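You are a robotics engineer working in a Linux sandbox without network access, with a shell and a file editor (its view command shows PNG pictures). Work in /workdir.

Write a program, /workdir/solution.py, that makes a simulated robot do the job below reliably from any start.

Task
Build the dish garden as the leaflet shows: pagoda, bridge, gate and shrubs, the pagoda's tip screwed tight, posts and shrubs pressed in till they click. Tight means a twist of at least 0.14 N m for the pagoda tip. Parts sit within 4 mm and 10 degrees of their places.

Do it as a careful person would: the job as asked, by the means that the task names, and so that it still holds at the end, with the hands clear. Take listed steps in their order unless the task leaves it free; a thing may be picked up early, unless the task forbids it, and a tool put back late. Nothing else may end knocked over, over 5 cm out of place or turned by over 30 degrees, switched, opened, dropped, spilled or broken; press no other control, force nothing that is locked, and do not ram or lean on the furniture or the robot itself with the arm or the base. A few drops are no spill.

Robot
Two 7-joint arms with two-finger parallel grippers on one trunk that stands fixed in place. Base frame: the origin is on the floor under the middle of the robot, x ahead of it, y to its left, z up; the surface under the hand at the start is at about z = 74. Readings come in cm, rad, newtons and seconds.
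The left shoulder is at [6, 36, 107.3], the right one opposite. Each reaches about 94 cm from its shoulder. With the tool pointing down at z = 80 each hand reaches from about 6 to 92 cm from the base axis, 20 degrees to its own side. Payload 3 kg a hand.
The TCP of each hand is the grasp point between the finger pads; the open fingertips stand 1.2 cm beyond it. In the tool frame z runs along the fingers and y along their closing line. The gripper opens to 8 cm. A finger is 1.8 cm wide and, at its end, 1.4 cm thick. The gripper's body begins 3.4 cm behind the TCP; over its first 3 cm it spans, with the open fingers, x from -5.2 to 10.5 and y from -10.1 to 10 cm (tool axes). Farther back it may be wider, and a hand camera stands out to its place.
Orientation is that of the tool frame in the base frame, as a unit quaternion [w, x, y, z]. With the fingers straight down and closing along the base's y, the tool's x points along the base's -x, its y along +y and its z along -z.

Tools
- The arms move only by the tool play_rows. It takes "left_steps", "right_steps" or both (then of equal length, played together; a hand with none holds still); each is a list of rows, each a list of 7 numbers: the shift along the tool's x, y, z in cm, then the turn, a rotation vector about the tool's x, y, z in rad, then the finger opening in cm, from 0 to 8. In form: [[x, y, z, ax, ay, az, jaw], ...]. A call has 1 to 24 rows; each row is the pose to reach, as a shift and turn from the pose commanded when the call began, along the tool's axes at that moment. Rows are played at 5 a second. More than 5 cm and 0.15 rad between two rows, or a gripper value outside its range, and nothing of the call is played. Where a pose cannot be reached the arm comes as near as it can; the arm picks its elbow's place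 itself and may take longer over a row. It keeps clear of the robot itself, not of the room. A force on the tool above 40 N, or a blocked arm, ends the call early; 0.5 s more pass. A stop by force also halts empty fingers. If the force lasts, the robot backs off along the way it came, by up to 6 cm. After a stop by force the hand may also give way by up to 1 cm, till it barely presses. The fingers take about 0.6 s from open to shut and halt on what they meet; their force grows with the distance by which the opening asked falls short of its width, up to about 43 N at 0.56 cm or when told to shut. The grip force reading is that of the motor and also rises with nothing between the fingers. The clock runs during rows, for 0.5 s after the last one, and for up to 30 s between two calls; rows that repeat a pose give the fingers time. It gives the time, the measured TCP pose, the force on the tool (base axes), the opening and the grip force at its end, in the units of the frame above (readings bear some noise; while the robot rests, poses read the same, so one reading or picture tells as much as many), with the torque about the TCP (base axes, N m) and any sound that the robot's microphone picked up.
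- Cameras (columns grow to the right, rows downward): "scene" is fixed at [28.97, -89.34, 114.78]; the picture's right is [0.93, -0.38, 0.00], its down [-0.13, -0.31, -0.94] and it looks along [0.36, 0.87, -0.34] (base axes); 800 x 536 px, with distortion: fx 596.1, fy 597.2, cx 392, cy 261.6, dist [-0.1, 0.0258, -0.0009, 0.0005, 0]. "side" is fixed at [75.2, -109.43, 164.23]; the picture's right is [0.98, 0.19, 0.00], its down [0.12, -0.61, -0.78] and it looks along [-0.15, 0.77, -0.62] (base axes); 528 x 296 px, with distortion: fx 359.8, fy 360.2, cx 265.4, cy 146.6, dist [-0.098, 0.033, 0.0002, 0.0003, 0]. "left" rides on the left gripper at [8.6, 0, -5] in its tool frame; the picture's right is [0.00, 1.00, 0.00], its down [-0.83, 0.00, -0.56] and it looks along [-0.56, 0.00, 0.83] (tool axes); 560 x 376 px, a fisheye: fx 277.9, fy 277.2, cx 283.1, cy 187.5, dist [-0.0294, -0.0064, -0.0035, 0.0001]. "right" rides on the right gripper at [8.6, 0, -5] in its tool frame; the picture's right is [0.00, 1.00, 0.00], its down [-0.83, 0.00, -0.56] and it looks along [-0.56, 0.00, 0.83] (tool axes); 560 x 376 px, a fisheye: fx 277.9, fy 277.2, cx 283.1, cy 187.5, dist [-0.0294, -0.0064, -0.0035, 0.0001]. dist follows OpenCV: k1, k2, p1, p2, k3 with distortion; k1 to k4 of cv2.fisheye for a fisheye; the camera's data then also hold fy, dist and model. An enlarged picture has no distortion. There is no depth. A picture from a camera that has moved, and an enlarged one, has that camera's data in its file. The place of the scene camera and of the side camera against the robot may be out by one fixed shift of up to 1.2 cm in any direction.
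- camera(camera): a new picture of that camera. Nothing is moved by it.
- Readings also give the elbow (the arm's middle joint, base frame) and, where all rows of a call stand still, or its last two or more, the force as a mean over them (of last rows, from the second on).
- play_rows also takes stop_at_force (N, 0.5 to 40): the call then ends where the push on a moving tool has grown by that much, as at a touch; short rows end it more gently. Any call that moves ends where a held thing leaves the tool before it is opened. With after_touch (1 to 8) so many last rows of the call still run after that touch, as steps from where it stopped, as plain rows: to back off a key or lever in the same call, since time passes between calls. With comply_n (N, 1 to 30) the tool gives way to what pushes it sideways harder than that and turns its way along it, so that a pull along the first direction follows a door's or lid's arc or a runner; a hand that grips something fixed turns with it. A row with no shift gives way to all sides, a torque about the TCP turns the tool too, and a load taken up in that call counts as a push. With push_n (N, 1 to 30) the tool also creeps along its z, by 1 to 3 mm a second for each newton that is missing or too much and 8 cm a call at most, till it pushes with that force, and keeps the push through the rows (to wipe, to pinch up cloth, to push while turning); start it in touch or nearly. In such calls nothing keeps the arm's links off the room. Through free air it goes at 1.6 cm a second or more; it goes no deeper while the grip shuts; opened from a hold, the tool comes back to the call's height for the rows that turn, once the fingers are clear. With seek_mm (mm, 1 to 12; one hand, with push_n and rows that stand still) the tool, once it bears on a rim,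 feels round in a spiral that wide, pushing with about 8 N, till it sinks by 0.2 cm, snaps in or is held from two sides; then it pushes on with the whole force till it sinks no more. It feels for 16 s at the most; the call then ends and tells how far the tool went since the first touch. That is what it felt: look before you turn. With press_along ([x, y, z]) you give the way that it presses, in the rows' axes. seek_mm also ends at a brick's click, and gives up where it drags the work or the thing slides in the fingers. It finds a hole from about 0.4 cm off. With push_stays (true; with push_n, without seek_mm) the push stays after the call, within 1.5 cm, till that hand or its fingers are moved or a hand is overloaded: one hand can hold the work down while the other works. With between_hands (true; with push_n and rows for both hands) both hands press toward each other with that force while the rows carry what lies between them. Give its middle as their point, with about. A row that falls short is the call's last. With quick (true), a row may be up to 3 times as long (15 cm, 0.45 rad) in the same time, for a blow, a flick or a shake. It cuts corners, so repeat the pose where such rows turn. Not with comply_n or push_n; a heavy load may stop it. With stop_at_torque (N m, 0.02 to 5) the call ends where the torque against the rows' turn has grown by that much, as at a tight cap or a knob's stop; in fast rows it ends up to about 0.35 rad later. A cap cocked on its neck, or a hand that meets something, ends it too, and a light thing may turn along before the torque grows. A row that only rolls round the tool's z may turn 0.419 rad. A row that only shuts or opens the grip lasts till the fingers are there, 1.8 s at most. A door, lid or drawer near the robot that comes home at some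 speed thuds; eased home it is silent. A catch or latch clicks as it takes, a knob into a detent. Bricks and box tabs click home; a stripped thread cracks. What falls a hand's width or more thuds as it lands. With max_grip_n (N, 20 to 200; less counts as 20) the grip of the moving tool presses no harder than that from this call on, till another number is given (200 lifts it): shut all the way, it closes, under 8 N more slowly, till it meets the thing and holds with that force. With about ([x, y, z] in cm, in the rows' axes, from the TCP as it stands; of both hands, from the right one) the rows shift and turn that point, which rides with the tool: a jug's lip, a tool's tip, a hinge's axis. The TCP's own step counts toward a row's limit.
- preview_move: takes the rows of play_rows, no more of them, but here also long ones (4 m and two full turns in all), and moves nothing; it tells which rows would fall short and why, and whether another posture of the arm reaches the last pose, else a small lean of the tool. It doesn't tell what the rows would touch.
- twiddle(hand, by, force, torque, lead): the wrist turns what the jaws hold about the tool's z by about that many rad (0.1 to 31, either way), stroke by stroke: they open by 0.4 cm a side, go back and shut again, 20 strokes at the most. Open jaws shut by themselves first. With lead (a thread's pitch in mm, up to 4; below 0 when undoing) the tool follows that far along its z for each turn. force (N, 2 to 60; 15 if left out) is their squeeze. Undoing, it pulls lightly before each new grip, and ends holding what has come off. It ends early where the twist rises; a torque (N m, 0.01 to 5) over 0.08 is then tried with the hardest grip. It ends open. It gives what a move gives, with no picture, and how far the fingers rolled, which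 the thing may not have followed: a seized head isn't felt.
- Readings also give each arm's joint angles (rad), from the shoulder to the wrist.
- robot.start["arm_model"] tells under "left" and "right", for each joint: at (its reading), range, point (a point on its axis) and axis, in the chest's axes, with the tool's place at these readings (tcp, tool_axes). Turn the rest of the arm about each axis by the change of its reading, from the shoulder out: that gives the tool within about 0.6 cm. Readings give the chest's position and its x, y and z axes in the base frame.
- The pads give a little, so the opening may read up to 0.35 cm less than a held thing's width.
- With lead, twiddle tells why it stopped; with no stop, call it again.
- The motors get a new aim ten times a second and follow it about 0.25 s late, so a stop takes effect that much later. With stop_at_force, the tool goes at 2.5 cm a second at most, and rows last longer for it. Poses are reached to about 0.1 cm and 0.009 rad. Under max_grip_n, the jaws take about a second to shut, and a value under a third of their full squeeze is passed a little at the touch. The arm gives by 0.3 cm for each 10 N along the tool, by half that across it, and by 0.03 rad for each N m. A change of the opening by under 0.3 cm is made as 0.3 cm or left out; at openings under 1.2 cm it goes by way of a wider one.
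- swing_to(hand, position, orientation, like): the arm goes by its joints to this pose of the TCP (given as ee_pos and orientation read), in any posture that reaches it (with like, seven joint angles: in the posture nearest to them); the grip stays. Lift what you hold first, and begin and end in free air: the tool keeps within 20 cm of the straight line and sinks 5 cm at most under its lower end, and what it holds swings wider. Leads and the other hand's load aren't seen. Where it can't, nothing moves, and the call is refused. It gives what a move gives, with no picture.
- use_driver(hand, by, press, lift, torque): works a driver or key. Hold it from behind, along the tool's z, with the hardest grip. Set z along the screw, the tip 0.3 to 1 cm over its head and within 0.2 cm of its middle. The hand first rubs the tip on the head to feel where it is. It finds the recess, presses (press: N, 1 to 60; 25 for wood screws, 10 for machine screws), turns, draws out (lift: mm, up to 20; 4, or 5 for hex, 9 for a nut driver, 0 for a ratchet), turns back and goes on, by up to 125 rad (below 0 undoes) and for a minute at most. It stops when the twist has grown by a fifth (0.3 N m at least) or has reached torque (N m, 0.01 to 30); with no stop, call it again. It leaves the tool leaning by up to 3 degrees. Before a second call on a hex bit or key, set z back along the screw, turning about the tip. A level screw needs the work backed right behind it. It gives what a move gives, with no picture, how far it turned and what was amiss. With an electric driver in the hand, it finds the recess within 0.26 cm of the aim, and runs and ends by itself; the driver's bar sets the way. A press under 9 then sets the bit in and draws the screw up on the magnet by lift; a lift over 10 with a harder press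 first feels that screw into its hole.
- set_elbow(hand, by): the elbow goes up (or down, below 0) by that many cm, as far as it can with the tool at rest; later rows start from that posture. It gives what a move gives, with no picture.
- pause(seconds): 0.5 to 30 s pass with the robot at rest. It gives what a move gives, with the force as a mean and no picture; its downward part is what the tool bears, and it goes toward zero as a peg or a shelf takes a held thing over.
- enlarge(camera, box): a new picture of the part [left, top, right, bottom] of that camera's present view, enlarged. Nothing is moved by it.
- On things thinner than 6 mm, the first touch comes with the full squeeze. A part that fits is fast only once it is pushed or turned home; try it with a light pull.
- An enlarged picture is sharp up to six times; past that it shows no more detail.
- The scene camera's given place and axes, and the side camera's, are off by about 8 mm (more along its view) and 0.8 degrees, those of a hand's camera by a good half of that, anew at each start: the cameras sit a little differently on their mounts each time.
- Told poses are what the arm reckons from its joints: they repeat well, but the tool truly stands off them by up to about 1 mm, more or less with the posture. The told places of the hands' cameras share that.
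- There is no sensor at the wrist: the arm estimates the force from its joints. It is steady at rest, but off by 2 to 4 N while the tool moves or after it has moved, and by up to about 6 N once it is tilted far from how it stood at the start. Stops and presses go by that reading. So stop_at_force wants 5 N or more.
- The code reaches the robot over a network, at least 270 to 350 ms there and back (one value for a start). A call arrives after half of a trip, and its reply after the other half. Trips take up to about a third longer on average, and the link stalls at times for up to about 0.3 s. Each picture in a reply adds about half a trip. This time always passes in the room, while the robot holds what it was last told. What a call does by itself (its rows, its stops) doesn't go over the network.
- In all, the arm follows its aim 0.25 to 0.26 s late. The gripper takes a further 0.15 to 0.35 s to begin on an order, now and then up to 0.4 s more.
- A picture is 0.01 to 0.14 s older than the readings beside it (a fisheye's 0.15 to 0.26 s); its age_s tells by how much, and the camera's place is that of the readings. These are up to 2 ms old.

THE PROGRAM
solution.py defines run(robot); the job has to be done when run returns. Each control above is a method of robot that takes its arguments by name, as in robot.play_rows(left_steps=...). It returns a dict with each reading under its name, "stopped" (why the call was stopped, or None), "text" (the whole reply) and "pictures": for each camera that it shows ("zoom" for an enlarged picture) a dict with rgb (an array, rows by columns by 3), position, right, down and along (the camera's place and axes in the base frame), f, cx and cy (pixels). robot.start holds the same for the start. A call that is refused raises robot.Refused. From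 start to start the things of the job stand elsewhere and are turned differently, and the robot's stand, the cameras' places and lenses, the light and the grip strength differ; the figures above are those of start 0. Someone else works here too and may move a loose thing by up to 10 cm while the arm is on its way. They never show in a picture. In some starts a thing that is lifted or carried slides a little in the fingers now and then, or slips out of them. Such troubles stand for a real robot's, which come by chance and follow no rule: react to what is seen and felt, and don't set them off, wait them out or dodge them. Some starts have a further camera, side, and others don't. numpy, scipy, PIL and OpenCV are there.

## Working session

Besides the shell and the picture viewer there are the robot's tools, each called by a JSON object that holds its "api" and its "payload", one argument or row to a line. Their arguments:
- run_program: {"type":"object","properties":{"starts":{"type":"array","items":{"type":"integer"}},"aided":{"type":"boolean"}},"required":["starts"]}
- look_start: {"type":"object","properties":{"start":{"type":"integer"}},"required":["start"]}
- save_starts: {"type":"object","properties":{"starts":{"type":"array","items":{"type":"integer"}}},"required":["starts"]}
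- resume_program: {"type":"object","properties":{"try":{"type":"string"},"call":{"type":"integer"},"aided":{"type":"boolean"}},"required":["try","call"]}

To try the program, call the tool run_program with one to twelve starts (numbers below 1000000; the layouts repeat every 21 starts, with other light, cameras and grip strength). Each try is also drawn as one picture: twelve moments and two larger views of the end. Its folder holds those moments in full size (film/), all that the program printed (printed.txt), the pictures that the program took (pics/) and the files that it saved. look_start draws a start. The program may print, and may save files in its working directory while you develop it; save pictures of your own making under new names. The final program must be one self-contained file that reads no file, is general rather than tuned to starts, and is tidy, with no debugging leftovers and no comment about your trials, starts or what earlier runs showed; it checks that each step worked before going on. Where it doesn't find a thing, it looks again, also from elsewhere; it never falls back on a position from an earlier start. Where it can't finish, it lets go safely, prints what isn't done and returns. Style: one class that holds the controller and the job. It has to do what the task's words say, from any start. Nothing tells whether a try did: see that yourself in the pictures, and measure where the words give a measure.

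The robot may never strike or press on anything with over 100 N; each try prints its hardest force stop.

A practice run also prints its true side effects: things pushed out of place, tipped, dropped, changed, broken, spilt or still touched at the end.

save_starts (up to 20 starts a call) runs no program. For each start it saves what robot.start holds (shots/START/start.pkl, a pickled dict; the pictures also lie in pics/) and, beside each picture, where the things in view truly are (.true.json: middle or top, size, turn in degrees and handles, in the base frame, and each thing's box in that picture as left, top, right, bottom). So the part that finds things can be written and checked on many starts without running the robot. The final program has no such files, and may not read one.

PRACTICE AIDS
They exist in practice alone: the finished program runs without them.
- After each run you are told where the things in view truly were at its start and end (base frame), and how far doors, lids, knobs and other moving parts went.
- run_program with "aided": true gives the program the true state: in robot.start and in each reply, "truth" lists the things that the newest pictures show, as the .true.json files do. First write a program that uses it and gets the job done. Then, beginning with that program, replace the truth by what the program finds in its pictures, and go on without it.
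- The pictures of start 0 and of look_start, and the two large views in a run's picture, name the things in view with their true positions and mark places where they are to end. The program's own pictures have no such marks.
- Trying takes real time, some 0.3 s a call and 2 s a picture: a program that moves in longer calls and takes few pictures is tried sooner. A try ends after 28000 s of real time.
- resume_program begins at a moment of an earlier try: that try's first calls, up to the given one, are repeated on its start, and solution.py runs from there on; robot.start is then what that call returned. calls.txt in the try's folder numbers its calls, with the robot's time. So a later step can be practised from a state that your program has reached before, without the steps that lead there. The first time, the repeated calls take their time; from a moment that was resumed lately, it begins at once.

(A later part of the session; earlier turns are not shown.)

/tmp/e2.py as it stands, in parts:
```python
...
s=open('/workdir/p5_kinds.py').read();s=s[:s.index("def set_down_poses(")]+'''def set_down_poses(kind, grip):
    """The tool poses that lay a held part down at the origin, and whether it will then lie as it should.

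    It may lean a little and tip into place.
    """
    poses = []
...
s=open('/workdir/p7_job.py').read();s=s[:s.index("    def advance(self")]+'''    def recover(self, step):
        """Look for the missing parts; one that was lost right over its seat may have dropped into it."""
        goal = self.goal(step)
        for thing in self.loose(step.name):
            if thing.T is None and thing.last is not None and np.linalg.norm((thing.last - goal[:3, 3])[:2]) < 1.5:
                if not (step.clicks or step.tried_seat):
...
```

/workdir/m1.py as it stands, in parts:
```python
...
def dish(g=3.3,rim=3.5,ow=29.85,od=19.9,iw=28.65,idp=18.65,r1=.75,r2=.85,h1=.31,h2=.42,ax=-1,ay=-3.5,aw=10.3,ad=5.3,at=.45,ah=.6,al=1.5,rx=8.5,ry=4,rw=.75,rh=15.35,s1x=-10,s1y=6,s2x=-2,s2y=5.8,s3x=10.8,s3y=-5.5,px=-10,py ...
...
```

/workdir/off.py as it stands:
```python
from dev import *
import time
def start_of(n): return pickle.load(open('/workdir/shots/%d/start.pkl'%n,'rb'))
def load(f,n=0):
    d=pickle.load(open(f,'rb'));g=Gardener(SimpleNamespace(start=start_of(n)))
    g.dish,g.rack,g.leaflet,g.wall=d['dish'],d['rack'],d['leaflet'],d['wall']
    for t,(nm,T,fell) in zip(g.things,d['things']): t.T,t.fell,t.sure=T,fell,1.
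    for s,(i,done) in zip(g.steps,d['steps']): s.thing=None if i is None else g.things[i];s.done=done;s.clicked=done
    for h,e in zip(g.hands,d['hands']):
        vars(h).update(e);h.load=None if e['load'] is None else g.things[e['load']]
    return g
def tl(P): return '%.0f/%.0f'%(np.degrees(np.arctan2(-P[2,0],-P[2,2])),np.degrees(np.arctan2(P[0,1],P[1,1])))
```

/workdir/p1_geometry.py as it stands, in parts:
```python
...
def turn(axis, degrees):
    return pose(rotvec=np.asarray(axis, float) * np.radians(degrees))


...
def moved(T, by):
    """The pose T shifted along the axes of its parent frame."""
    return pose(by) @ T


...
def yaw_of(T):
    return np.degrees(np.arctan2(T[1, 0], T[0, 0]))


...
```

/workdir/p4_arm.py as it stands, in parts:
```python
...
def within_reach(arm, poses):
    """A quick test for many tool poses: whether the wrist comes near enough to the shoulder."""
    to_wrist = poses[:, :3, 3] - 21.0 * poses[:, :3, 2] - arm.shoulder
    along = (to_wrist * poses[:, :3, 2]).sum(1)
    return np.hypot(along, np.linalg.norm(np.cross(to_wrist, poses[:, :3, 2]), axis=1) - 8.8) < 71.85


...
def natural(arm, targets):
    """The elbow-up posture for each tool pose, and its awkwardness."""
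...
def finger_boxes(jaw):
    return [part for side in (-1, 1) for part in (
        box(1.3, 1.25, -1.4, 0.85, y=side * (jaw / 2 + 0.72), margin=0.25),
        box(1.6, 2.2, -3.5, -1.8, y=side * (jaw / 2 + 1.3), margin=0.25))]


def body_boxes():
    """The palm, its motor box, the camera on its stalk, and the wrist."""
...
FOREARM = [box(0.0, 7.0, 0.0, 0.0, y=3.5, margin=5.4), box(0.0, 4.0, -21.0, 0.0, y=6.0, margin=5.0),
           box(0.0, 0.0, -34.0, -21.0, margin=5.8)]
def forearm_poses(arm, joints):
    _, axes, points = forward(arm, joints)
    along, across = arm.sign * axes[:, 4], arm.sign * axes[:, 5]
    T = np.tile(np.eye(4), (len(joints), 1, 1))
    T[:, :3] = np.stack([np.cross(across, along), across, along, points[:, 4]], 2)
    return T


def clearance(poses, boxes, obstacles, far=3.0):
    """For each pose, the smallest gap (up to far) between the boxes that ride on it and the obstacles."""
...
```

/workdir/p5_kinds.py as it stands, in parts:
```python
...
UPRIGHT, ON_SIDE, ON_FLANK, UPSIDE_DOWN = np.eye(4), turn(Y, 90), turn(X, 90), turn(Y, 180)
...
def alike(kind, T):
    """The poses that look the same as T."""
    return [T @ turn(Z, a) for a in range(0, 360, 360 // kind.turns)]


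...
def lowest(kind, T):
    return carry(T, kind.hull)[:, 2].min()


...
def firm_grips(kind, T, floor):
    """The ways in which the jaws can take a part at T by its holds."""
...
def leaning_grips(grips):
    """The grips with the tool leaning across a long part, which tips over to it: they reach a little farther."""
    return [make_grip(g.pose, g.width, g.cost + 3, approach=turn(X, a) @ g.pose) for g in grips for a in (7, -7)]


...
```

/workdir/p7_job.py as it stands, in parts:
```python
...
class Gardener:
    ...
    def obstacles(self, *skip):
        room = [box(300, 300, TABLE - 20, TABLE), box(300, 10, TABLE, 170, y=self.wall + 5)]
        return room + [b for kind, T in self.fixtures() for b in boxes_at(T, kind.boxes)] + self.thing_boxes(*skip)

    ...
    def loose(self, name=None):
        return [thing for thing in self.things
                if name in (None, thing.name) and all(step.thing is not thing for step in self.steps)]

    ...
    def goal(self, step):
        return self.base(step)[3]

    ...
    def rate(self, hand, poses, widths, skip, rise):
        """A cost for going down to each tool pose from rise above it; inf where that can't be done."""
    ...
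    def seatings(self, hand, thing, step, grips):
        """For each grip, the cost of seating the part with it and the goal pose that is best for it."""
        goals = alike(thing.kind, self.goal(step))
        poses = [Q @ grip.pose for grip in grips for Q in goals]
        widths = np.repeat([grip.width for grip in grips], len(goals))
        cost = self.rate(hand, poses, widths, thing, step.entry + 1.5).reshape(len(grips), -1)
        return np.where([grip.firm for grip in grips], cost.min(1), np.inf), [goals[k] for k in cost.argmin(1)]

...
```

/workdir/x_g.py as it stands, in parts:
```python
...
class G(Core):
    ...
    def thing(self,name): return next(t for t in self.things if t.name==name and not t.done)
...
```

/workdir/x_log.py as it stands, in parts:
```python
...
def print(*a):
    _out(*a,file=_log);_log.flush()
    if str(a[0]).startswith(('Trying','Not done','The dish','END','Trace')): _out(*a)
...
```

```bash
cd /workdir && ls runs/038_start53/s0{278,300}*; sed -n '/^def leaflet_steps/,/^def [a-z]/p' p5_kinds.py; grep -n "TILTS\|\"railing\"" p5_kinds.py p2_shapes.py; cat > t32.py <<'E'
from off import *
g=load('runs/038_start53/s0300_adv.pk')
step=next(s for s in g.steps if not s.done);th=[t for t in g.loose('railing')][0]
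print(g.dish[:3,3],yaw_of(g.dish),g.goal(step)[:3,3],[ (s.thing.T[:3,3]) for s in g.steps if s.name=='railing' and s.thing])
grips=firm_grips(th.kind,UPRIGHT,-9.)
ob=g.obstacles(th)
for h in g.hands:
  for gr in grips:
    for Q in alike(th.kind,g.goal(step))[:1]:
        P=Q@gr.pose
        if gr.width>1: continue
        ps=[P,moved(P,Z*(step.entry+1.5))];j,c=natural(h.arm,ps)
        print(h.name,tl(P),P[:3,3],'reach',within_reach(h.arm,np.array(ps)),c,'body %.2f fing %.2f'%(clearance([P],body_boxes(),ob)[0],clearance([P],finger_boxes(1.2),ob)[0]),'fore',clearance(forearm_poses(h.arm,j),FOREARM,ob),j[0])
E
python3 t32.py
```

```text
runs/038_start53/s0278_adv.pk
runs/038_start53/s0300_adv.pk
def leaflet_steps():
    """Each step: the part, its seat in the dish's frame, and from how far above it is threaded on."""
    stack = (("plinth", 3.3), ("large roof", 6.7), ("large storey", 8.8), ("medium roof", 10.6),
             ("small storey", 12.5), ("small roof", 14.1), ("tip", 16.0))
    steps = [(name, shift(*ROD, z), ROD_TOP - z) for name, z in stack]
    steps.append(("deck", shift(*BRIDGE, LAWN), 0.65))
    steps += [("railing", shift(BRIDGE[0], BRIDGE[1] + y, LAWN + 0.9), 1.5) for y in (1.7, -1.7)]
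    steps += [(name, shift(*spot, LAWN - 0.05), 1.2)
              for name, spot in zip(("red shrub", "green shrub", "green shrub"), SHRUB_SOCKETS)]
    steps += [("post", shift(*spot, LAWN - 0.05), 1.2) for spot in POST_SOCKETS]
    steps.append(("lintel", flat(*np.mean(POST_SOCKETS, 0), LAWN + 6.58, 90), 1.1))
    return [SimpleNamespace(name=name, seat=seat, entry=entry, thing=None, hand=None, done=False, tries=0,
                            tried_seat=False, clicks=name.endswith(("shrub", "post")), clicked=False) for name, seat, entry in steps]


def alike(kind, T):
p5_kinds.py:57:    "railing": make_kind(railing_shapes(), "red", [box(8.1, 0.5, 1.6, 4.0), box(4.6, 0.5, 0, 1.6)], 2,
p5_kinds.py:68:RACK_PLACES = ([("railing", shift(x, -0.65, 2.0)) for x in (5.5, -5.5)]
p5_kinds.py:82:TILTS = (0, 15, -15, 28, -28, 37, -42, -48, -53)
p5_kinds.py:91:    steps += [("railing", shift(BRIDGE[0], BRIDGE[1] + y, LAWN + 0.9), 1.5) for y in (1.7, -1.7)]
p5_kinds.py:145:    for side, tilt in itertools.product((-1, 1), TILTS):
[76.351 -1.129 73.994] 98.01298642072463 [81.648 -1.425 78.195] [array([78.278, -1.875, 78.195])]
left -0/82 [81.648 -1.425 81.395] reach [False False] [inf inf] body 2.60 fing 0.60 fore [-3.48  -2.562] [ 0.46   1.492  0.     0.5   -0.001  1.454 -0.979]
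left 15/82 [81.648 -1.425 81.395] reach [False False] [inf inf] body 2.00 fing 0.46 fore [-5.042 -1.393] [ 0.385  1.487  0.145  0.5    0.087  1.202 -1.076]
left -15/82 [81.648 -1.425 81.395] reach [False False] [inf inf] body 2.00 fing 0.46 fore [-3.257 -3.704] [ 0.512  1.648 -0.179  0.5   -0.032  1.871 -0.942]
left 28/82 [81.648 -1.425 81.395] reach [ True  True] [0.366 0.23 ] body -0.11 fing 0.17 fore [-0.2    2.447] [ 0.317  1.323  0.183  0.693  0.32   0.923 -1.265]
left -28/82 [81.648 -1.425 81.395] reach [False False] [inf inf] body 1.30 fing 0.17 fore [-6.646 -6.62 ] [ 0.416  1.728 -0.371  0.5   -0.006  2.684 -0.954]
left 37/82 [81.648 -1.425 81.395] reach [ True  True] [0.123 0.108] body -1.76 fing -0.03 fore [-0.5    1.894] [ 0.248  1.271  0.272  0.841  0.453  0.806 -1.423]
left -42/82 [81.648 -1.425 81.395] reach [False False] [inf inf] body 0.39 fing -0.10 fore [-0.274 -0.076] [ 0.004  1.728 -0.442  0.5    0.844  3.115 -0.024]
left -0/-98 [81.648 -1.425 81.395] reach [False False] [inf inf] body 2.60 fing 0.60 fore [-3.998 -2.802] [ 0.46   1.492 -0.026  0.5    0.045  1.453  2.077]
left 15/-98 [81.648 -1.425 81.395] reach [False False] [inf inf] body 2.00 fing 0.46 fore [-3.568 -4.233] [ 0.501  1.645 -0.184  0.5    0.018  1.867  2.077]
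left -15/-98 [81.648 -1.425 81.395] reach [False False] [inf inf] body 2.00 fing 0.46 fore [-5.038 -1.39 ] [0.385 1.487 0.145 0.5   0.087 1.202 2.066]
left 28/-98 [81.648 -1.425 81.395] reach [False False] [inf inf] body 1.30 fing 0.17 fore [-6.398 -6.148] [ 0.413  1.728 -0.307  0.5    0.03   2.644  2.077]
left -28/-98 [81.648 -1.425 81.395] reach [ True  True] [0.966 0.862] body -0.11 fing 0.17 fore [-0.2    2.447] [0.317 1.322 0.182 0.693 0.321 0.923 1.877]
left 37/-98 [81.648 -1.425 81.395] reach [False False] [inf inf] body 0.73 fing -0.03 fore [-3.598 -2.746] [ 0.144  1.728 -0.446  0.5    0.572  3.124  2.077]
left -42/-98 [81.648 -1.425 81.395] reach [ True  True] [0.146 0.15 ] body -2.10 fing -0.10 fore [-0.5    1.729] [0.211 1.265 0.322 0.885 0.531 0.769 1.624]
left -0/82 [81.41   0.359 81.395] reach [False False] [inf inf] body 2.01 fing 0.60 fore [-3.211 -0.338] [ 0.442  1.458  0.     0.5   -0.001  1.404 -0.997]
left 15/82 [81.41   0.359 81.395] reach [False False] [inf inf] body 0.39 fing 0.46 fore [-0.983  3.   ] [ 0.368  1.43   0.112  0.5    0.128  1.152 -1.107]
left -15/82 [81.41   0.359 81.395] reach [False False] [inf inf] body 2.00 fing 0.46 fore [-3.982 -3.958] [ 0.5    1.622 -0.177  0.5   -0.036  1.797 -0.955]
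left 28/82 [81.41   0.359 81.395] reach [ True  True] [0.063 0.057] body -1.70 fing 0.17 fore [0.647 3.   ] [ 0.28   1.239  0.194  0.847  0.333  0.865 -1.308]
left -28/82 [81.41   0.359 81.395] reach [False False] [inf inf] body 1.30 fing 0.17 fore [-5.4 -5.4] [ 0.485  1.728 -0.368  0.5   -0.031  2.346 -0.968]
left 37/82 [81.41   0.359 81.395] reach [ True  True] [0.112 0.115] body -2.79 fing -0.03 fore [0.584 2.979] [ 0.21   1.216  0.283  0.944  0.467  0.776 -1.465]
left -42/82 [81.41   0.359 81.395] reach [False False] [inf inf] body 0.39 fing -0.10 fore [-1.906 -1.27 ] [ 0.043  1.728 -0.499  0.5    0.66   3.124 -0.277]
left -0/-98 [81.41   0.359 81.395] reach [False False] [inf inf] body 2.01 fing 0.60 fore [-3.2   -0.325] [ 0.444  1.458 -0.026  0.5    0.039  1.403  2.077]
left 15/-98 [81.41   0.359 81.395] reach [False False] [inf inf] body 2.00 fing 0.46 fore [-4.491 -4.403] [ 0.492  1.619 -0.19   0.5    0.011  1.794  2.077]
left -15/-98 [81.41   0.359 81.395] reach [False False] [inf inf] body 0.39 fing 0.46 fore [-0.978  3.   ] [0.368 1.43  0.112 0.5   0.128 1.152 2.035]
left 28/-98 [81.41   0.359 81.395] reach [False False] [inf inf] body 1.30 fing 0.17 fore [-5.4   -5.456] [ 0.477  1.728 -0.34   0.5    0.006  2.321  2.077]
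left -28/-98 [81.41   0.359 81.395] reach [ True  True] [0.49  0.531] body -1.70 fing 0.17 fore [0.647 3.   ] [0.28  1.239 0.194 0.847 0.334 0.865 1.834]
left 37/-98 [81.41   0.359 81.395] reach [False False] [inf inf] body 0.73 fing -0.03 fore [-2.286 -2.269] [ 0.208  1.728 -0.435  0.5    0.184  3.091  2.077]
left -42/-98 [81.41   0.359 81.395] reach [ True  True] [0.155 0.159] body -2.79 fing -0.10 fore [0.705 2.934] [0.172 1.216 0.333 0.976 0.545 0.747 1.583]
left -48/-98 [81.41   0.359 81.395] reach [ True  True] [0.217 0.223] body -2.79 fing -0.10 fore [0.995 3.   ] [0.126 1.227 0.393 1.    0.64  0.729 1.469]
left -53/-98 [81.41   0.359 81.395] reach [ True  True] [0.276 0.284] body -3.15 fing -0.10 fore [1.355 3.   ] [0.091 1.242 0.44  1.009 0.717 0.728 1.375]
left -0/82 [81.886 -3.21  81.395] reach [False False] [inf inf] body 2.60 fing 0.60 fore [-2.956 -3.129] [ 0.477  1.616  0.     0.5   -0.001  1.56  -0.961]
left 15/82 [81.886 -3.21  81.395] reach [False False] [inf inf] body 2.00 fing 0.46 fore [-1.37   2.056] [ 0.394  1.436  0.157  0.5    0.072  1.186 -1.056]
left -15/82 [81.886 -3.21  81.395] reach [False False] [inf inf] body 2.04 fing 0.46 fore [-2.637 -2.892] [ 0.524  1.677 -0.183  0.5   -0.028  1.959 -0.929]
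left 28/82 [81.886 -3.21  81.395] reach [False False] [inf inf] body 1.30 fing 0.17 fore [-3.625  1.337] [ 0.346  1.472  0.227  0.5    0.239  1.03  -1.196]
left -28/82 [81.886 -3.21  81.395] reach [False False] [inf inf] body 1.64 fing 0.17 fore [-4.542 -5.199] [ 0.348  1.728 -0.365  0.5    0.03   2.945 -0.915]
left 37/82 [81.886 -3.21  81.395] reach [ True  True] [0.419 0.256] body -0.24 fing -0.03 fore [-1.584  0.844] [ 0.292  1.352  0.256  0.689  0.436  0.858 -1.374]
left -42/82 [81.886 -3.21  81.395] reach [False False] [inf inf] body 1.30 fing -0.10 fore [-0.554 -0.229] [-0.024  1.728 -0.407  0.5    0.978  3.097  0.154]
left -48/82 [81.886 -3.21  81.395] reach [False False] [inf inf] body 1.19 fing -0.10 fore [0.408 3.   ] [-0.072  1.728 -0.519  0.5    1.158  3.055  0.262]
left -53/82 [81.886 -3.21  81.395] reach [False False] [inf inf] body 1.12 fing -0.10 fore [2.774 3.   ] [-0.027  1.657 -0.768  0.5    1.224  3.018  0.092]
left -0/-98 [81.886 -3.21  81.395] reach [False False] [inf inf] body 2.60 fing 0.60 fore [-3.395 -3.576] [ 0.472  1.616 -0.022  0.5    0.045  1.558  2.077]
left 15/-98 [81.886 -3.21  81.395] reach [False False] [inf inf] body 2.04 fing 0.46 fore [-3.223 -3.256] [ 0.509  1.671 -0.175  0.5    0.026  1.95   2.077]
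left -15/-98 [81.886 -3.21  81.395] reach [False False] [inf inf] body 2.00 fing 0.46 fore [-1.369  2.083] [0.394 1.435 0.153 0.5   0.079 1.186 2.077]
left 28/-98 [81.886 -3.21  81.395] reach [False False] [inf inf] body 1.64 fing 0.17 fore [-6.141 -6.334] [ 0.349  1.728 -0.257  0.5    0.075  2.904  2.077]
left -28/-98 [81.886 -3.21  81.395] reach [False False] [inf inf] body 1.30 fing 0.17 fore [-3.621  1.345] [0.347 1.472 0.227 0.5   0.239 1.03  1.946]
left 37/-98 [81.886 -3.21  81.395] reach [False False] [inf inf] body 1.41 fing -0.03 fore [-3.824 -2.38 ] [ 0.103  1.728 -0.374  0.5    0.797  3.09   2.077]
left -42/-98 [81.886 -3.21  81.395] reach [ True  True] [0.314 0.172] body -0.87 fing -0.10 fore [-1.704  0.524] [0.255 1.33  0.306 0.761 0.514 0.805 1.672]
right -0/82 [81.648 -1.425 81.395] reach [False False] [inf inf] body 2.60 fing 0.60 fore [1.662 2.857] [ 0.428  1.448  0.001  0.5   -0.001  1.39   1.867]
right 15/82 [81.648 -1.425 81.395] reach [False False] [inf inf] body 2.00 fing 0.46 fore [0.662 0.3  ] [ 0.499  1.602 -0.194  0.5   -0.051  1.637  1.928]
right -15/82 [81.648 -1.425 81.395] reach [False False] [inf inf] body 2.00 fing 0.46 fore [3. 3.] [0.342 1.484 0.164 0.5   0.096 1.291 1.767]
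right 28/82 [81.648 -1.425 81.395] reach [False False] [inf inf] body -0.11 fing 0.17 fore [-1.191  0.492] [ 0.547  1.65  -0.375  0.5   -0.077  1.837  1.95 ]
right -28/82 [81.648 -1.425 81.395] reach [False False] [inf inf] body 1.30 fing 0.17 fore [3. 3.] [0.271 1.474 0.26  0.5   0.239 1.214 1.65 ]
right 37/82 [81.648 -1.425 81.395] reach [False False] [inf inf] body -1.76 fing -0.03 fore [-3.135 -2.382] [ 0.559  1.712 -0.519  0.5   -0.081  2.031  1.944]
right -42/82 [81.648 -1.425 81.395] reach [False False] [inf inf] body 0.39 fing -0.10 fore [3. 3.] [0.205 1.495 0.345 0.5   0.417 1.19  1.511]
right -0/-98 [81.648 -1.425 81.395] reach [False False] [inf inf] body 2.60 fing 0.60 fore [1.651 2.844] [ 0.428  1.448  0.001  0.5   -0.001  1.39  -1.275]
right 15/-98 [81.648 -1.425 81.395] reach [False False] [inf inf] body 2.00 fing 0.46 fore [3. 3.] [ 0.342  1.484  0.164  0.5    0.096  1.291 -1.374]
right -15/-98 [81.648 -1.425 81.395] reach [False False] [inf inf] body 2.00 fing 0.46 fore [0.656 0.283] [ 0.499  1.603 -0.194  0.5   -0.051  1.637 -1.214]
right 28/-98 [81.648 -1.425 81.395] reach [False False] [inf inf] body 1.30 fing 0.17 fore [3. 3.] [ 0.271  1.475  0.26   0.5    0.239  1.214 -1.491]
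right -28/-98 [81.648 -1.425 81.395] reach [False False] [inf inf] body -0.11 fing 0.17 fore [-1.198  0.482] [ 0.547  1.651 -0.375  0.5   -0.077  1.838 -1.192]
right 37/-98 [81.648 -1.425 81.395] reach [False False] [inf inf] body 0.73 fing -0.03 fore [3. 3.] [ 0.228  1.483  0.312  0.5    0.356  1.191 -1.582]
right -42/-98 [81.648 -1.425 81.395] reach [False False] [inf inf] body -2.10 fing -0.10 fore [-4.231 -3.64 ] [ 0.517  1.728 -0.606  0.5   -0.068  2.273 -1.213]
right -0/82 [81.41   0.359 81.395] reach [False False] [inf inf] body 2.01 fing 0.60 fore [0.598 1.43 ] [ 0.449  1.468  0.001  0.5   -0.001  1.418  1.887]
right 15/82 [81.41   0.359 81.395] reach [False False] [inf inf] body 0.39 fing 0.46 fore [0.655 0.232] [ 0.517  1.614 -0.195  0.5   -0.048  1.674  1.945]
right -15/82 [81.41   0.359 81.395] reach [False False] [inf inf] body 2.00 fing 0.46 fore [3. 3.] [0.356 1.451 0.171 0.5   0.087 1.275 1.788]
right 28/82 [81.41   0.359 81.395] reach [False False] [inf inf] body -1.70 fing 0.17 fore [-1.536 -0.423] [ 0.559  1.669 -0.381  0.5   -0.07   1.899  1.962]
right -28/82 [81.41   0.359 81.395] reach [False False] [inf inf] body 1.30 fing 0.17 fore [3. 3.] [0.293 1.498 0.286 0.5   0.209 1.223 1.679]
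right 37/82 [81.41   0.359 81.395] reach [False False] [inf inf] body -2.79 fing -0.03 fore [-3.577 -2.927] [ 0.553  1.728 -0.53   0.5   -0.068  2.159  1.951]
right -42/82 [81.41   0.359 81.395] reach [False False] [inf inf] body 0.39 fing -0.10 fore [3. 3.] [0.226 1.518 0.382 0.5   0.375 1.189 1.54 ]
right -0/-98 [81.41   0.359 81.395] reach [False False] [inf inf] body 2.01 fing 0.60 fore [0.592 1.417] [ 0.449  1.469  0.001  0.5   -0.001  1.419 -1.254]
right 15/-98 [81.41   0.359 81.395] reach [False False] [inf inf] body 2.00 fing 0.46 fore [3. 3.] [ 0.356  1.45   0.171  0.5    0.087  1.274 -1.354]
right -15/-98 [81.41   0.359 81.395] reach [False False] [inf inf] body 0.39 fing 0.46 fore [0.655 0.234] [ 0.517  1.614 -0.195  0.5   -0.048  1.674 -1.196]
right 28/-98 [81.41   0.359 81.395] reach [False False] [inf inf] body 1.30 fing 0.17 fore [3. 3.] [ 0.293  1.498  0.286  0.5    0.208  1.223 -1.463]
right -28/-98 [81.41   0.359 81.395] reach [False False] [inf inf] body -1.70 fing 0.17 fore [-1.544 -0.431] [ 0.559  1.669 -0.381  0.5   -0.07   1.9   -1.179]
right 37/-98 [81.41   0.359 81.395] reach [False False] [inf inf] body 0.73 fing -0.03 fore [3. 3.] [ 0.249  1.507  0.347  0.5    0.316  1.193 -1.552]
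right -42/-98 [81.41   0.359 81.395] reach [False False] [inf inf] body -2.79 fing -0.10 fore [-4.931 -4.395] [ 0.465  1.728 -0.617  0.5   -0.041  2.496 -1.207]
right -48/-98 [81.41   0.359 81.395] reach [False False] [inf inf] body -2.79 fing -0.10 fore [-2.106 -2.437] [ 0.328  1.728 -0.719  0.5    0.016  2.823 -1.201]
right -53/-98 [81.41   0.359 81.395] reach [False False] [inf inf] body -3.15 fing -0.10 fore [-1.172 -0.869] [ 0.214  1.728 -0.789  0.5    0.108  3.007 -1.128]
right -0/82 [81.886 -3.21  81.395] reach [False False] [inf inf] body 2.60 fing 0.60 fore [2.755 3.   ] [ 0.407  1.424  0.     0.5   -0.     1.361  1.846]
right 15/82 [81.886 -3.21  81.395] reach [False False] [inf inf] body 2.00 fing 0.46 fore [0.173 0.929] [ 0.495  1.504 -0.191  0.5   -0.056  1.552  1.914]
right -15/82 [81.886 -3.21  81.395] reach [False False] [inf inf] body 2.04 fing 0.46 fore [3. 3.] [0.32  1.463 0.151 0.5   0.111 1.275 1.742]
right 28/82 [81.886 -3.21  81.395] reach [False False] [inf inf] body 1.30 fing 0.17 fore [-0.972  1.071] [ 0.533  1.635 -0.37   0.5   -0.084  1.783  1.937]
right -28/82 [81.886 -3.21  81.395] reach [False False] [inf inf] body 1.64 fing 0.17 fore [3. 3.] [0.251 1.449 0.229 0.5   0.275 1.206 1.619]
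right 37/82 [81.886 -3.21  81.395] reach [False False] [inf inf] body -0.24 fing -0.03 fore [-2.782 -1.995] [ 0.552  1.691 -0.508  0.5   -0.092  1.952  1.935]
right -42/82 [81.886 -3.21  81.395] reach [False  True] [  inf 0.604] body 1.30 fing -0.10 fore [3. 3.] [0.186 1.469 0.305 0.5   0.462 1.193 1.479]
right -48/82 [81.886 -3.21  81.395] reach [False  True] [  inf 0.665] body 1.19 fing -0.10 fore [3. 3.] [0.157 1.497 0.359 0.5   0.515 1.208 1.428]
right -53/82 [81.886 -3.21  81.395] reach [False  True] [ inf 0.87] body 1.12 fing -0.10 fore [3. 3.] [0.135 1.528 0.414 0.5   0.547 1.227 1.392]
right -0/-98 [81.886 -3.21  81.395] reach [False False] [inf inf] body 2.60 fing 0.60 fore [2.742 3.   ] [ 0.407  1.425  0.001  0.5   -0.     1.361 -1.296]
right 15/-98 [81.886 -3.21  81.395] reach [False False] [inf inf] body 2.04 fing 0.46 fore [3. 3.] [ 0.32   1.463  0.152  0.5    0.11   1.276 -1.399]
right -15/-98 [81.886 -3.21  81.395] reach [False False] [inf inf] body 2.00 fing 0.46 fore [0.166 0.921] [ 0.496  1.504 -0.191  0.5   -0.055  1.552 -1.227]
right 28/-98 [81.886 -3.21  81.395] reach [False False] [inf inf] body 1.64 fing 0.17 fore [3. 3.] [ 0.252  1.449  0.229  0.5    0.274  1.206 -1.522]
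right -28/-98 [81.886 -3.21  81.395] reach [False False] [inf inf] body 1.30 fing 0.17 fore [-0.982  1.067] [ 0.533  1.635 -0.37   0.5   -0.084  1.784 -1.205]
right 37/-98 [81.886 -3.21  81.395] reach [False  True] [  inf 0.606] body 1.41 fing -0.03 fore [3. 3.] [ 0.209  1.455  0.272  0.5    0.402  1.19  -1.614]
right -42/-98 [81.886 -3.21  81.395] reach [False False] [inf inf] body -0.87 fing -0.10 fore [-3.779 -3.138] [ 0.547  1.728 -0.594  0.5   -0.09   2.084 -1.216]
```

```bash
cd /workdir && sed -n 1,82p p5_kinds.py | cut -c1-200 | sed -n '1,22p;50,82p'; grep -n -A14 "^def railing_shapes" p2_shapes.py; cat > t32.py <<'E'
from off import *
g=load('runs/038_start53/s0300_adv.pk')
step=next(s for s in g.steps if not s.done);th=[t for t in g.loose('railing')][0]
print(th.T[:3,3],yaw_of(th.T))
TILTS=tuple(range(-56,42,3))
for x in (-2.7,-1.8,-.9,0,.9,1.8,2.7):
  for z in (3.2,3.6):
    th.kind.holds=[(Y,.5,np.array([x,0,z-.045*x*x*(abs(x)>2)]))]
    grips=firm_grips(th.kind,th.T,lowest(th.kind,th.T));grips+=leaning_grips(grips)
    for h in g.hands:
        on,goals=g.seatings(h,th,step,grips);pk=g.rate(h,[th.T@k.approach for k in grips],.5,th,5)
        n=len(grips)//3
        ok=np.flatnonzero(np.isfinite(on[:n]))
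        if len(ok): print(x,z,h.name,*['%s:%.1f'%(tl(goals[k]@grips[k].pose),on[k]) for k in ok[np.argsort(on[ok])][:4]],'| best total %.1f'%(on+pk+[k.cost for k in grips]).min())
E
python3 t32.py
```

```text
# ------------------------------------------------------------------------------------ parts

def make_kind(shapes, colours, boxes, turns, holds=(), rests=(), rough=(), step=0.1, squeeze=25):
    """What is known of a kind of part.

    colours: one for each solid; turns: its symmetry about z;
    rests: the turns in which it can lie, the first being the one in which it is laid down;
    holds: where the jaws can take it, each as a closing axis, a width and a point.
    """
    corners = [np.unique([end for edge in edges for end in edge[:2]], axis=0)
               for edges, solids in [*shapes, *rough] if solids]
    shape, hull = model(shapes, step, rough), np.concatenate(corners)
    paint = list(zip(itertools.cycle(colours.split()), corners))
    colour = max((np.ptp(points, axis=0).prod(), c) for c, points in paint if c != "stone" or not holds)[1]
    cloud = np.random.default_rng(0).uniform(hull.min(0), hull.max(0), (4000, 3))
    core = cloud[np.any([(cloud @ s[:, :3].T < s[:, 3] - 0.08).all(1) for s in shape.solids], 0)]
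    return SimpleNamespace(shape=shape, hull=hull, core=core, paint=paint, colour=colour, boxes=boxes, turns=turns,
                           round=turns > 4, long=turns == 2, holds=holds, rests=rests, squeeze=squeeze, proof=0.6 if turns > 4 else 0.72,
                           radius=shape.radius, leafy=bool(rough))


UPRIGHT, ON_SIDE, ON_FLANK, UPSIDE_DOWN = np.eye(4), turn(Y, 90), turn(X, 90), turn(Y, 180)
    "small storey": storey_kind(2.3, 1.6),
    "small roof": roof_kind(3.6, 2.0, 1.7),
    "tip": make_kind(tip_shapes(), "brass", [box(2.0, 2.0, 0, 1.3), box(1.2, 1.2, 1.3, 3.6)], 12,
                     [(Y, 2.1, Z * 1.3), (Y, 2.1, Z * 1.6)], [ON_SIDE, UPRIGHT, turn(Y, 104)]),
    "deck": make_kind(deck_shapes(), "wood", [box(10, 5, 0, 1.5), box(6, 5, 0, 2.4)], 2,
                      [(Y, 5.0, (x, 0, 1.6)) for x in (0, 2, -2)] + [(Z, 2.3, (x, 0, 1.2)) for x in (1.5, -1.5)],
                      [UPRIGHT, ON_FLANK, UPSIDE_DOWN]),
    "railing": make_kind(railing_shapes(), "red", [box(8.1, 0.5, 1.6, 4.0), box(4.6, 0.5, 0, 1.6)], 2,
                         [(Y, 0.5, (x, 0, 3.2)) for x in (0, 1.8, -1.8)] + [(Z, 4.1, (x, 0, 2.0)) for x in (1.2, -1.2)],
                         [ON_FLANK, UPRIGHT]),
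    "red shrub": shrub_kind("crimson"),
    "green shrub": shrub_kind("leaf"),
    "post": make_kind(post_shapes(), "brass dark red brass", [box(1.5, 1.5, 0, 6.63), box(0.6, 0.6, -1.2, 7.73)], 24,
                      [(Y, 1.5, Z * 4.9), (Y, 1.5, Z * 5.8), (Y, 1.5, Z * 1.6)], [ON_SIDE], squeeze=200),
    "lintel": make_kind(lintel_shapes(), "dark", [box(10.4, 2.0, 0, 1.4)], 2,
                        [(axis, width, (x, 0, 0.7)) for axis, width in ((Y, 2.0), (Z, 1.4)) for x in (0, 2.2, -2.2)],
                        [UPRIGHT, ON_FLANK]),
}
RACK_PLACES = ([("railing", shift(x, -0.65, 2.0)) for x in (5.5, -5.5)]
               + [("post", shift(x, -7.65, 1.95)) for x in (2, -4)])
DISH = make_kind(dish_shapes(), "stone",
                 [box(30, 20, 0, LAWN), box(0.74, 0.74, LAWN, 15.34, *ROD), box(0.5, 0.5, 15, ROD_TOP, *ROD),
                  *(box(0.6, 20, 0, 3.56, x) for x in (-14.6, 14.6)), *(box(30, 0.6, 0, 3.56, y=y) for y in (-9.6, 9.6)),
                  *(box(1.9, 6.15, LAWN, LAWN + 0.65, BRIDGE[0] + x, BRIDGE[1]) for x in (-4.65, 4.65))], 1, step=0.2)
DISH.paint = [("lawn", oblong(28.6, 18.6, LAWN)), ("pond", oblong(4.0, 11.0, LAWN + 0.01, -1.0, -3.7))]
LAWN_BORDER = model([drawn(oblong(28.5, 18.5, LAWN + 0.15))], 0.4)
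RACK = make_kind(rack_shapes(), "wood", [box(21.05, 20.4, 0, 1.95), *(box(4.6, 1.3, 0, 3.0, x, -0.65) for x in (5.5, -5.5))],
                 1, step=0.4)
RACK.paint += [(colour, carry(T, points)) for name, T in RACK_PLACES for colour, points in KINDS[name].paint
               if colour == "red"]
LEAFLET = make_kind(leaflet_shapes(), "stone", boxes_at(LEAFLET_FACE, [box(42.2, 30.2, -0.3, 0, y=15.1, margin=0.2)])
                    + [box(42.2, 10, 0, 12, y=13), box(300, 10, 0, 80, y=24)], 1, step=0.8)
TILTS = (0, 15, -15, 28, -28, 37, -42, -48, -53)
106:def railing_shapes():
107-    def arch(x):
108-        return 3.92 - 0.56 * (x / 3.9) ** 2
109-    def rail(radius, points):
110-        return loft([circle(radius, 0, sides=12)[:, [2, 0, 1]] + p for p in points], (0, len(points) - 1), True)
111-    return [block(4.6, 0.45, 0, 1.7), rail(0.22, [[-3.6, 0, 1.83], [3.6, 0, 1.83]]),
112-            rail(0.24, [[x, 0, arch(x)] for x in np.linspace(-4.05, 4.05, 7)]),
113-            *(block(0.38, 0.44, 1.6, arch(x), x) for x in (-3.6, -1.8, 0, 1.8, 3.6))]
114-
115-
116-def post_shapes():
117-    return [lathe([(0.26, -1.2), (0.4, -1.03), (0.4, 0)], (0, 2)), lathe([(0.765, 0), (0.765, 1.0)]),
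118-            lathe([(0.745, 1.0), (0.745, 6.63)]), lathe([(0.3, 6.63), (0.3, 7.53), (0.16, 7.73)], (0, 2))]
119-
120-
[87.637 22.628 75.995] -90.71052646987428
0 3.6 left 28/82:3.3 28/82:3.3 -28/-98:4.0 -28/-98:4.0 | best total inf
```

```bash
cd /workdir && cat > t32.py <<'E'
from off import *
g=load('runs/038_start53/s0300_adv.pk')
step=next(s for s in g.steps if not s.done);th=[t for t in g.loose('railing')][0]
seat=step.seat
TILTS=tuple(range(-56,42,4))
for lean in (3,4,5):
  step.seat=seat@turn(X,lean*np.sign(g.goal(step)[0,1]))
  for x,z in ((-1.8,3.2),(0,3.2),(0,3.6),(1.8,3.2)):
    th.kind.holds=[(Y,.5,np.array([x,0,z]))]
    grips=firm_grips(th.kind,th.T,lowest(th.kind,th.T));grips+=leaning_grips(grips)
    for h in g.hands:
        on,goals=g.seatings(h,th,step,grips);pk=g.rate(h,[th.T@k.approach for k in grips],.5,th,5)
        n=len(grips)//3
        ok=np.flatnonzero(np.isfinite(on[:n]));tot=on+pk+[k.cost for k in grips]
        if len(ok): print(lean,x,z,h.name,*sorted({'%s:%.1f'%(tl(goals[k]@grips[k].pose),on[k]) for k in ok[np.argsort(on[ok])][:6]}),'| best total %.1f'%tot.min())
print('pick',sorted({tl(th.T@k.approach)+':%.1f'%c for k,c in zip(grips,g.rate(g.hands[0],[th.T@k.approach for k in grips],.5,th,5)) if c<9}))
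E
python3 t32.py;  grep -n -A12 "^def deck_shapes" p2_shapes.py;  sed -n 22,48p p5_kinds.py
```

```text
3 -1.8 3.2 left 15/82:1.2 | best total inf
3 -1.8 3.2 right -15/82:0.5 -28/82:3.9 15/-98:0.5 28/-98:3.9 | best total inf
3 0 3.2 right -28/82:4.1 28/-98:4.0 | best total inf
3 0 3.6 right -28/82:0.3 28/-98:0.3 37/-98:0.9 | best total inf
3 1.8 3.2 left 15/82:1.2 | best total inf
3 1.8 3.2 right -15/82:0.5 -28/82:3.9 15/-98:0.5 28/-98:3.9 | best total inf
4 -1.8 3.2 left -15/-98:2.3 15/82:1.2 | best total inf
4 -1.8 3.2 right -15/82:0.5 15/-98:0.5 | best total inf
4 0 3.2 right -15/82:0.7 15/-98:0.7 | best total inf
4 0 3.6 left 15/82:0.7 | best total inf
4 0 3.6 right -28/82:0.2 15/-98:0.4 28/-98:0.2 | best total inf
4 1.8 3.2 left -15/-98:2.3 15/82:1.2 | best total inf
4 1.8 3.2 right -15/82:0.5 15/-98:0.5 | best total inf
5 -1.8 3.2 left -15/-98:2.3 15/82:1.2 | best total inf
5 -1.8 3.2 right -15/82:0.5 -15/82:1.1 15/-98:0.5 15/-98:1.0 | best total inf
5 0 3.2 left 15/82:1.1 | best total inf
5 0 3.2 right -15/82:0.7 15/-98:0.7 | best total inf
5 0 3.6 left 15/82:0.5 | best total inf
5 0 3.6 right -15/82:0.2 -28/82:0.3 15/-98:0.2 | best total inf
5 1.8 3.2 left -15/-98:2.3 15/82:1.2 | best total inf
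5 1.8 3.2 right -15/82:0.5 -15/82:1.1 15/-98:0.5 15/-98:1.0 | best total inf
pick ['-15/-89:1.8', '15/91:1.8']
95:def deck_shapes():
96-    def top(x):
97-        return 2.4 - 1.32 * (x / 5) ** 2
98-    side = np.array([[-5, 0, 0], [5, 0, 0], *([x, 0, top(x)] for x in np.linspace(5, -5, 15))])
99-    span = np.linspace(-2.385, 2.385, 7)
100-    ends = [drawn([[x, -2.5, 0], [x, 2.5, 0], [x, 2.5, 1.08], [x, -2.5, 1.08]], X * np.sign(x)) for x in (-5, 5)]
101-    slots = [drawn([[x, y - 0.28, top(x)] for x in span] + [[x, y + 0.28, top(x)] for x in span[::-1]])
102-             for y in (-1.7, 1.7)]
103-    return [loft([side + [0, y, 0] for y in (2.5, -2.5)], round_=True), *ends, *slots]
104-
105-
106-def railing_shapes():
107-    def arch(x):
UPRIGHT, ON_SIDE, ON_FLANK, UPSIDE_DOWN = np.eye(4), turn(Y, 90), turn(X, 90), turn(Y, 180)


def storey_kind(width, height):
    return make_kind(storey_shapes(width, 0, height), "red", [box(width, width, 0, height)], 4,
                     [(Y, width, Z * 1.3), (Y, width, Z * 0.5), (Z, height, Z * height / 2)],
                     [UPRIGHT, ON_SIDE, UPSIDE_DOWN])


def roof_kind(width, ridge, height):
    return make_kind(roof_shapes(width, ridge, height), "dark", [box(width, width, 0, 0.9), box(ridge, ridge, 0, height)],
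                     4, [(Y, width, Z * 1.0), (Z, height, Z * height / 2)], [UPRIGHT, ON_SIDE, UPSIDE_DOWN])


def shrub_kind(colour):
    holds = [(Y, 4.0, Z * 3.1), (Y, 1.2, Z * 0.2), *((turn(X, a)[:3, 1], 4.0, Z * 3.1) for a in (30, -30))]
    return make_kind(shrub_shapes(), "brass dark " + colour,
                     [box(0, 0, 3.1, 3.1, margin=1.9), box(0, 0, -0.7, 1.5, margin=0.5)], 24, holds,
                     [ON_SIDE, turn(Y, 101), turn(Y, 112), UPSIDE_DOWN], crown_shapes())


KINDS = {
    "plinth": make_kind(plinth_shapes(), "stone red", [box(4.8, 4.8, 0, 1.4), box(3.6, 3.6, 1.4, 3.4)], 4,
                        [(Y, 3.6, Z * 3.5), (Y, 4.8, Z * 0.7), (Z, 3.4, Z * 1.7)],
                        [UPRIGHT, turn(Y, 106.7), ON_SIDE, UPSIDE_DOWN]),
    "large roof": roof_kind(5.8, 3.6, 2.1),
    "large storey": storey_kind(3.1, 1.8),
```

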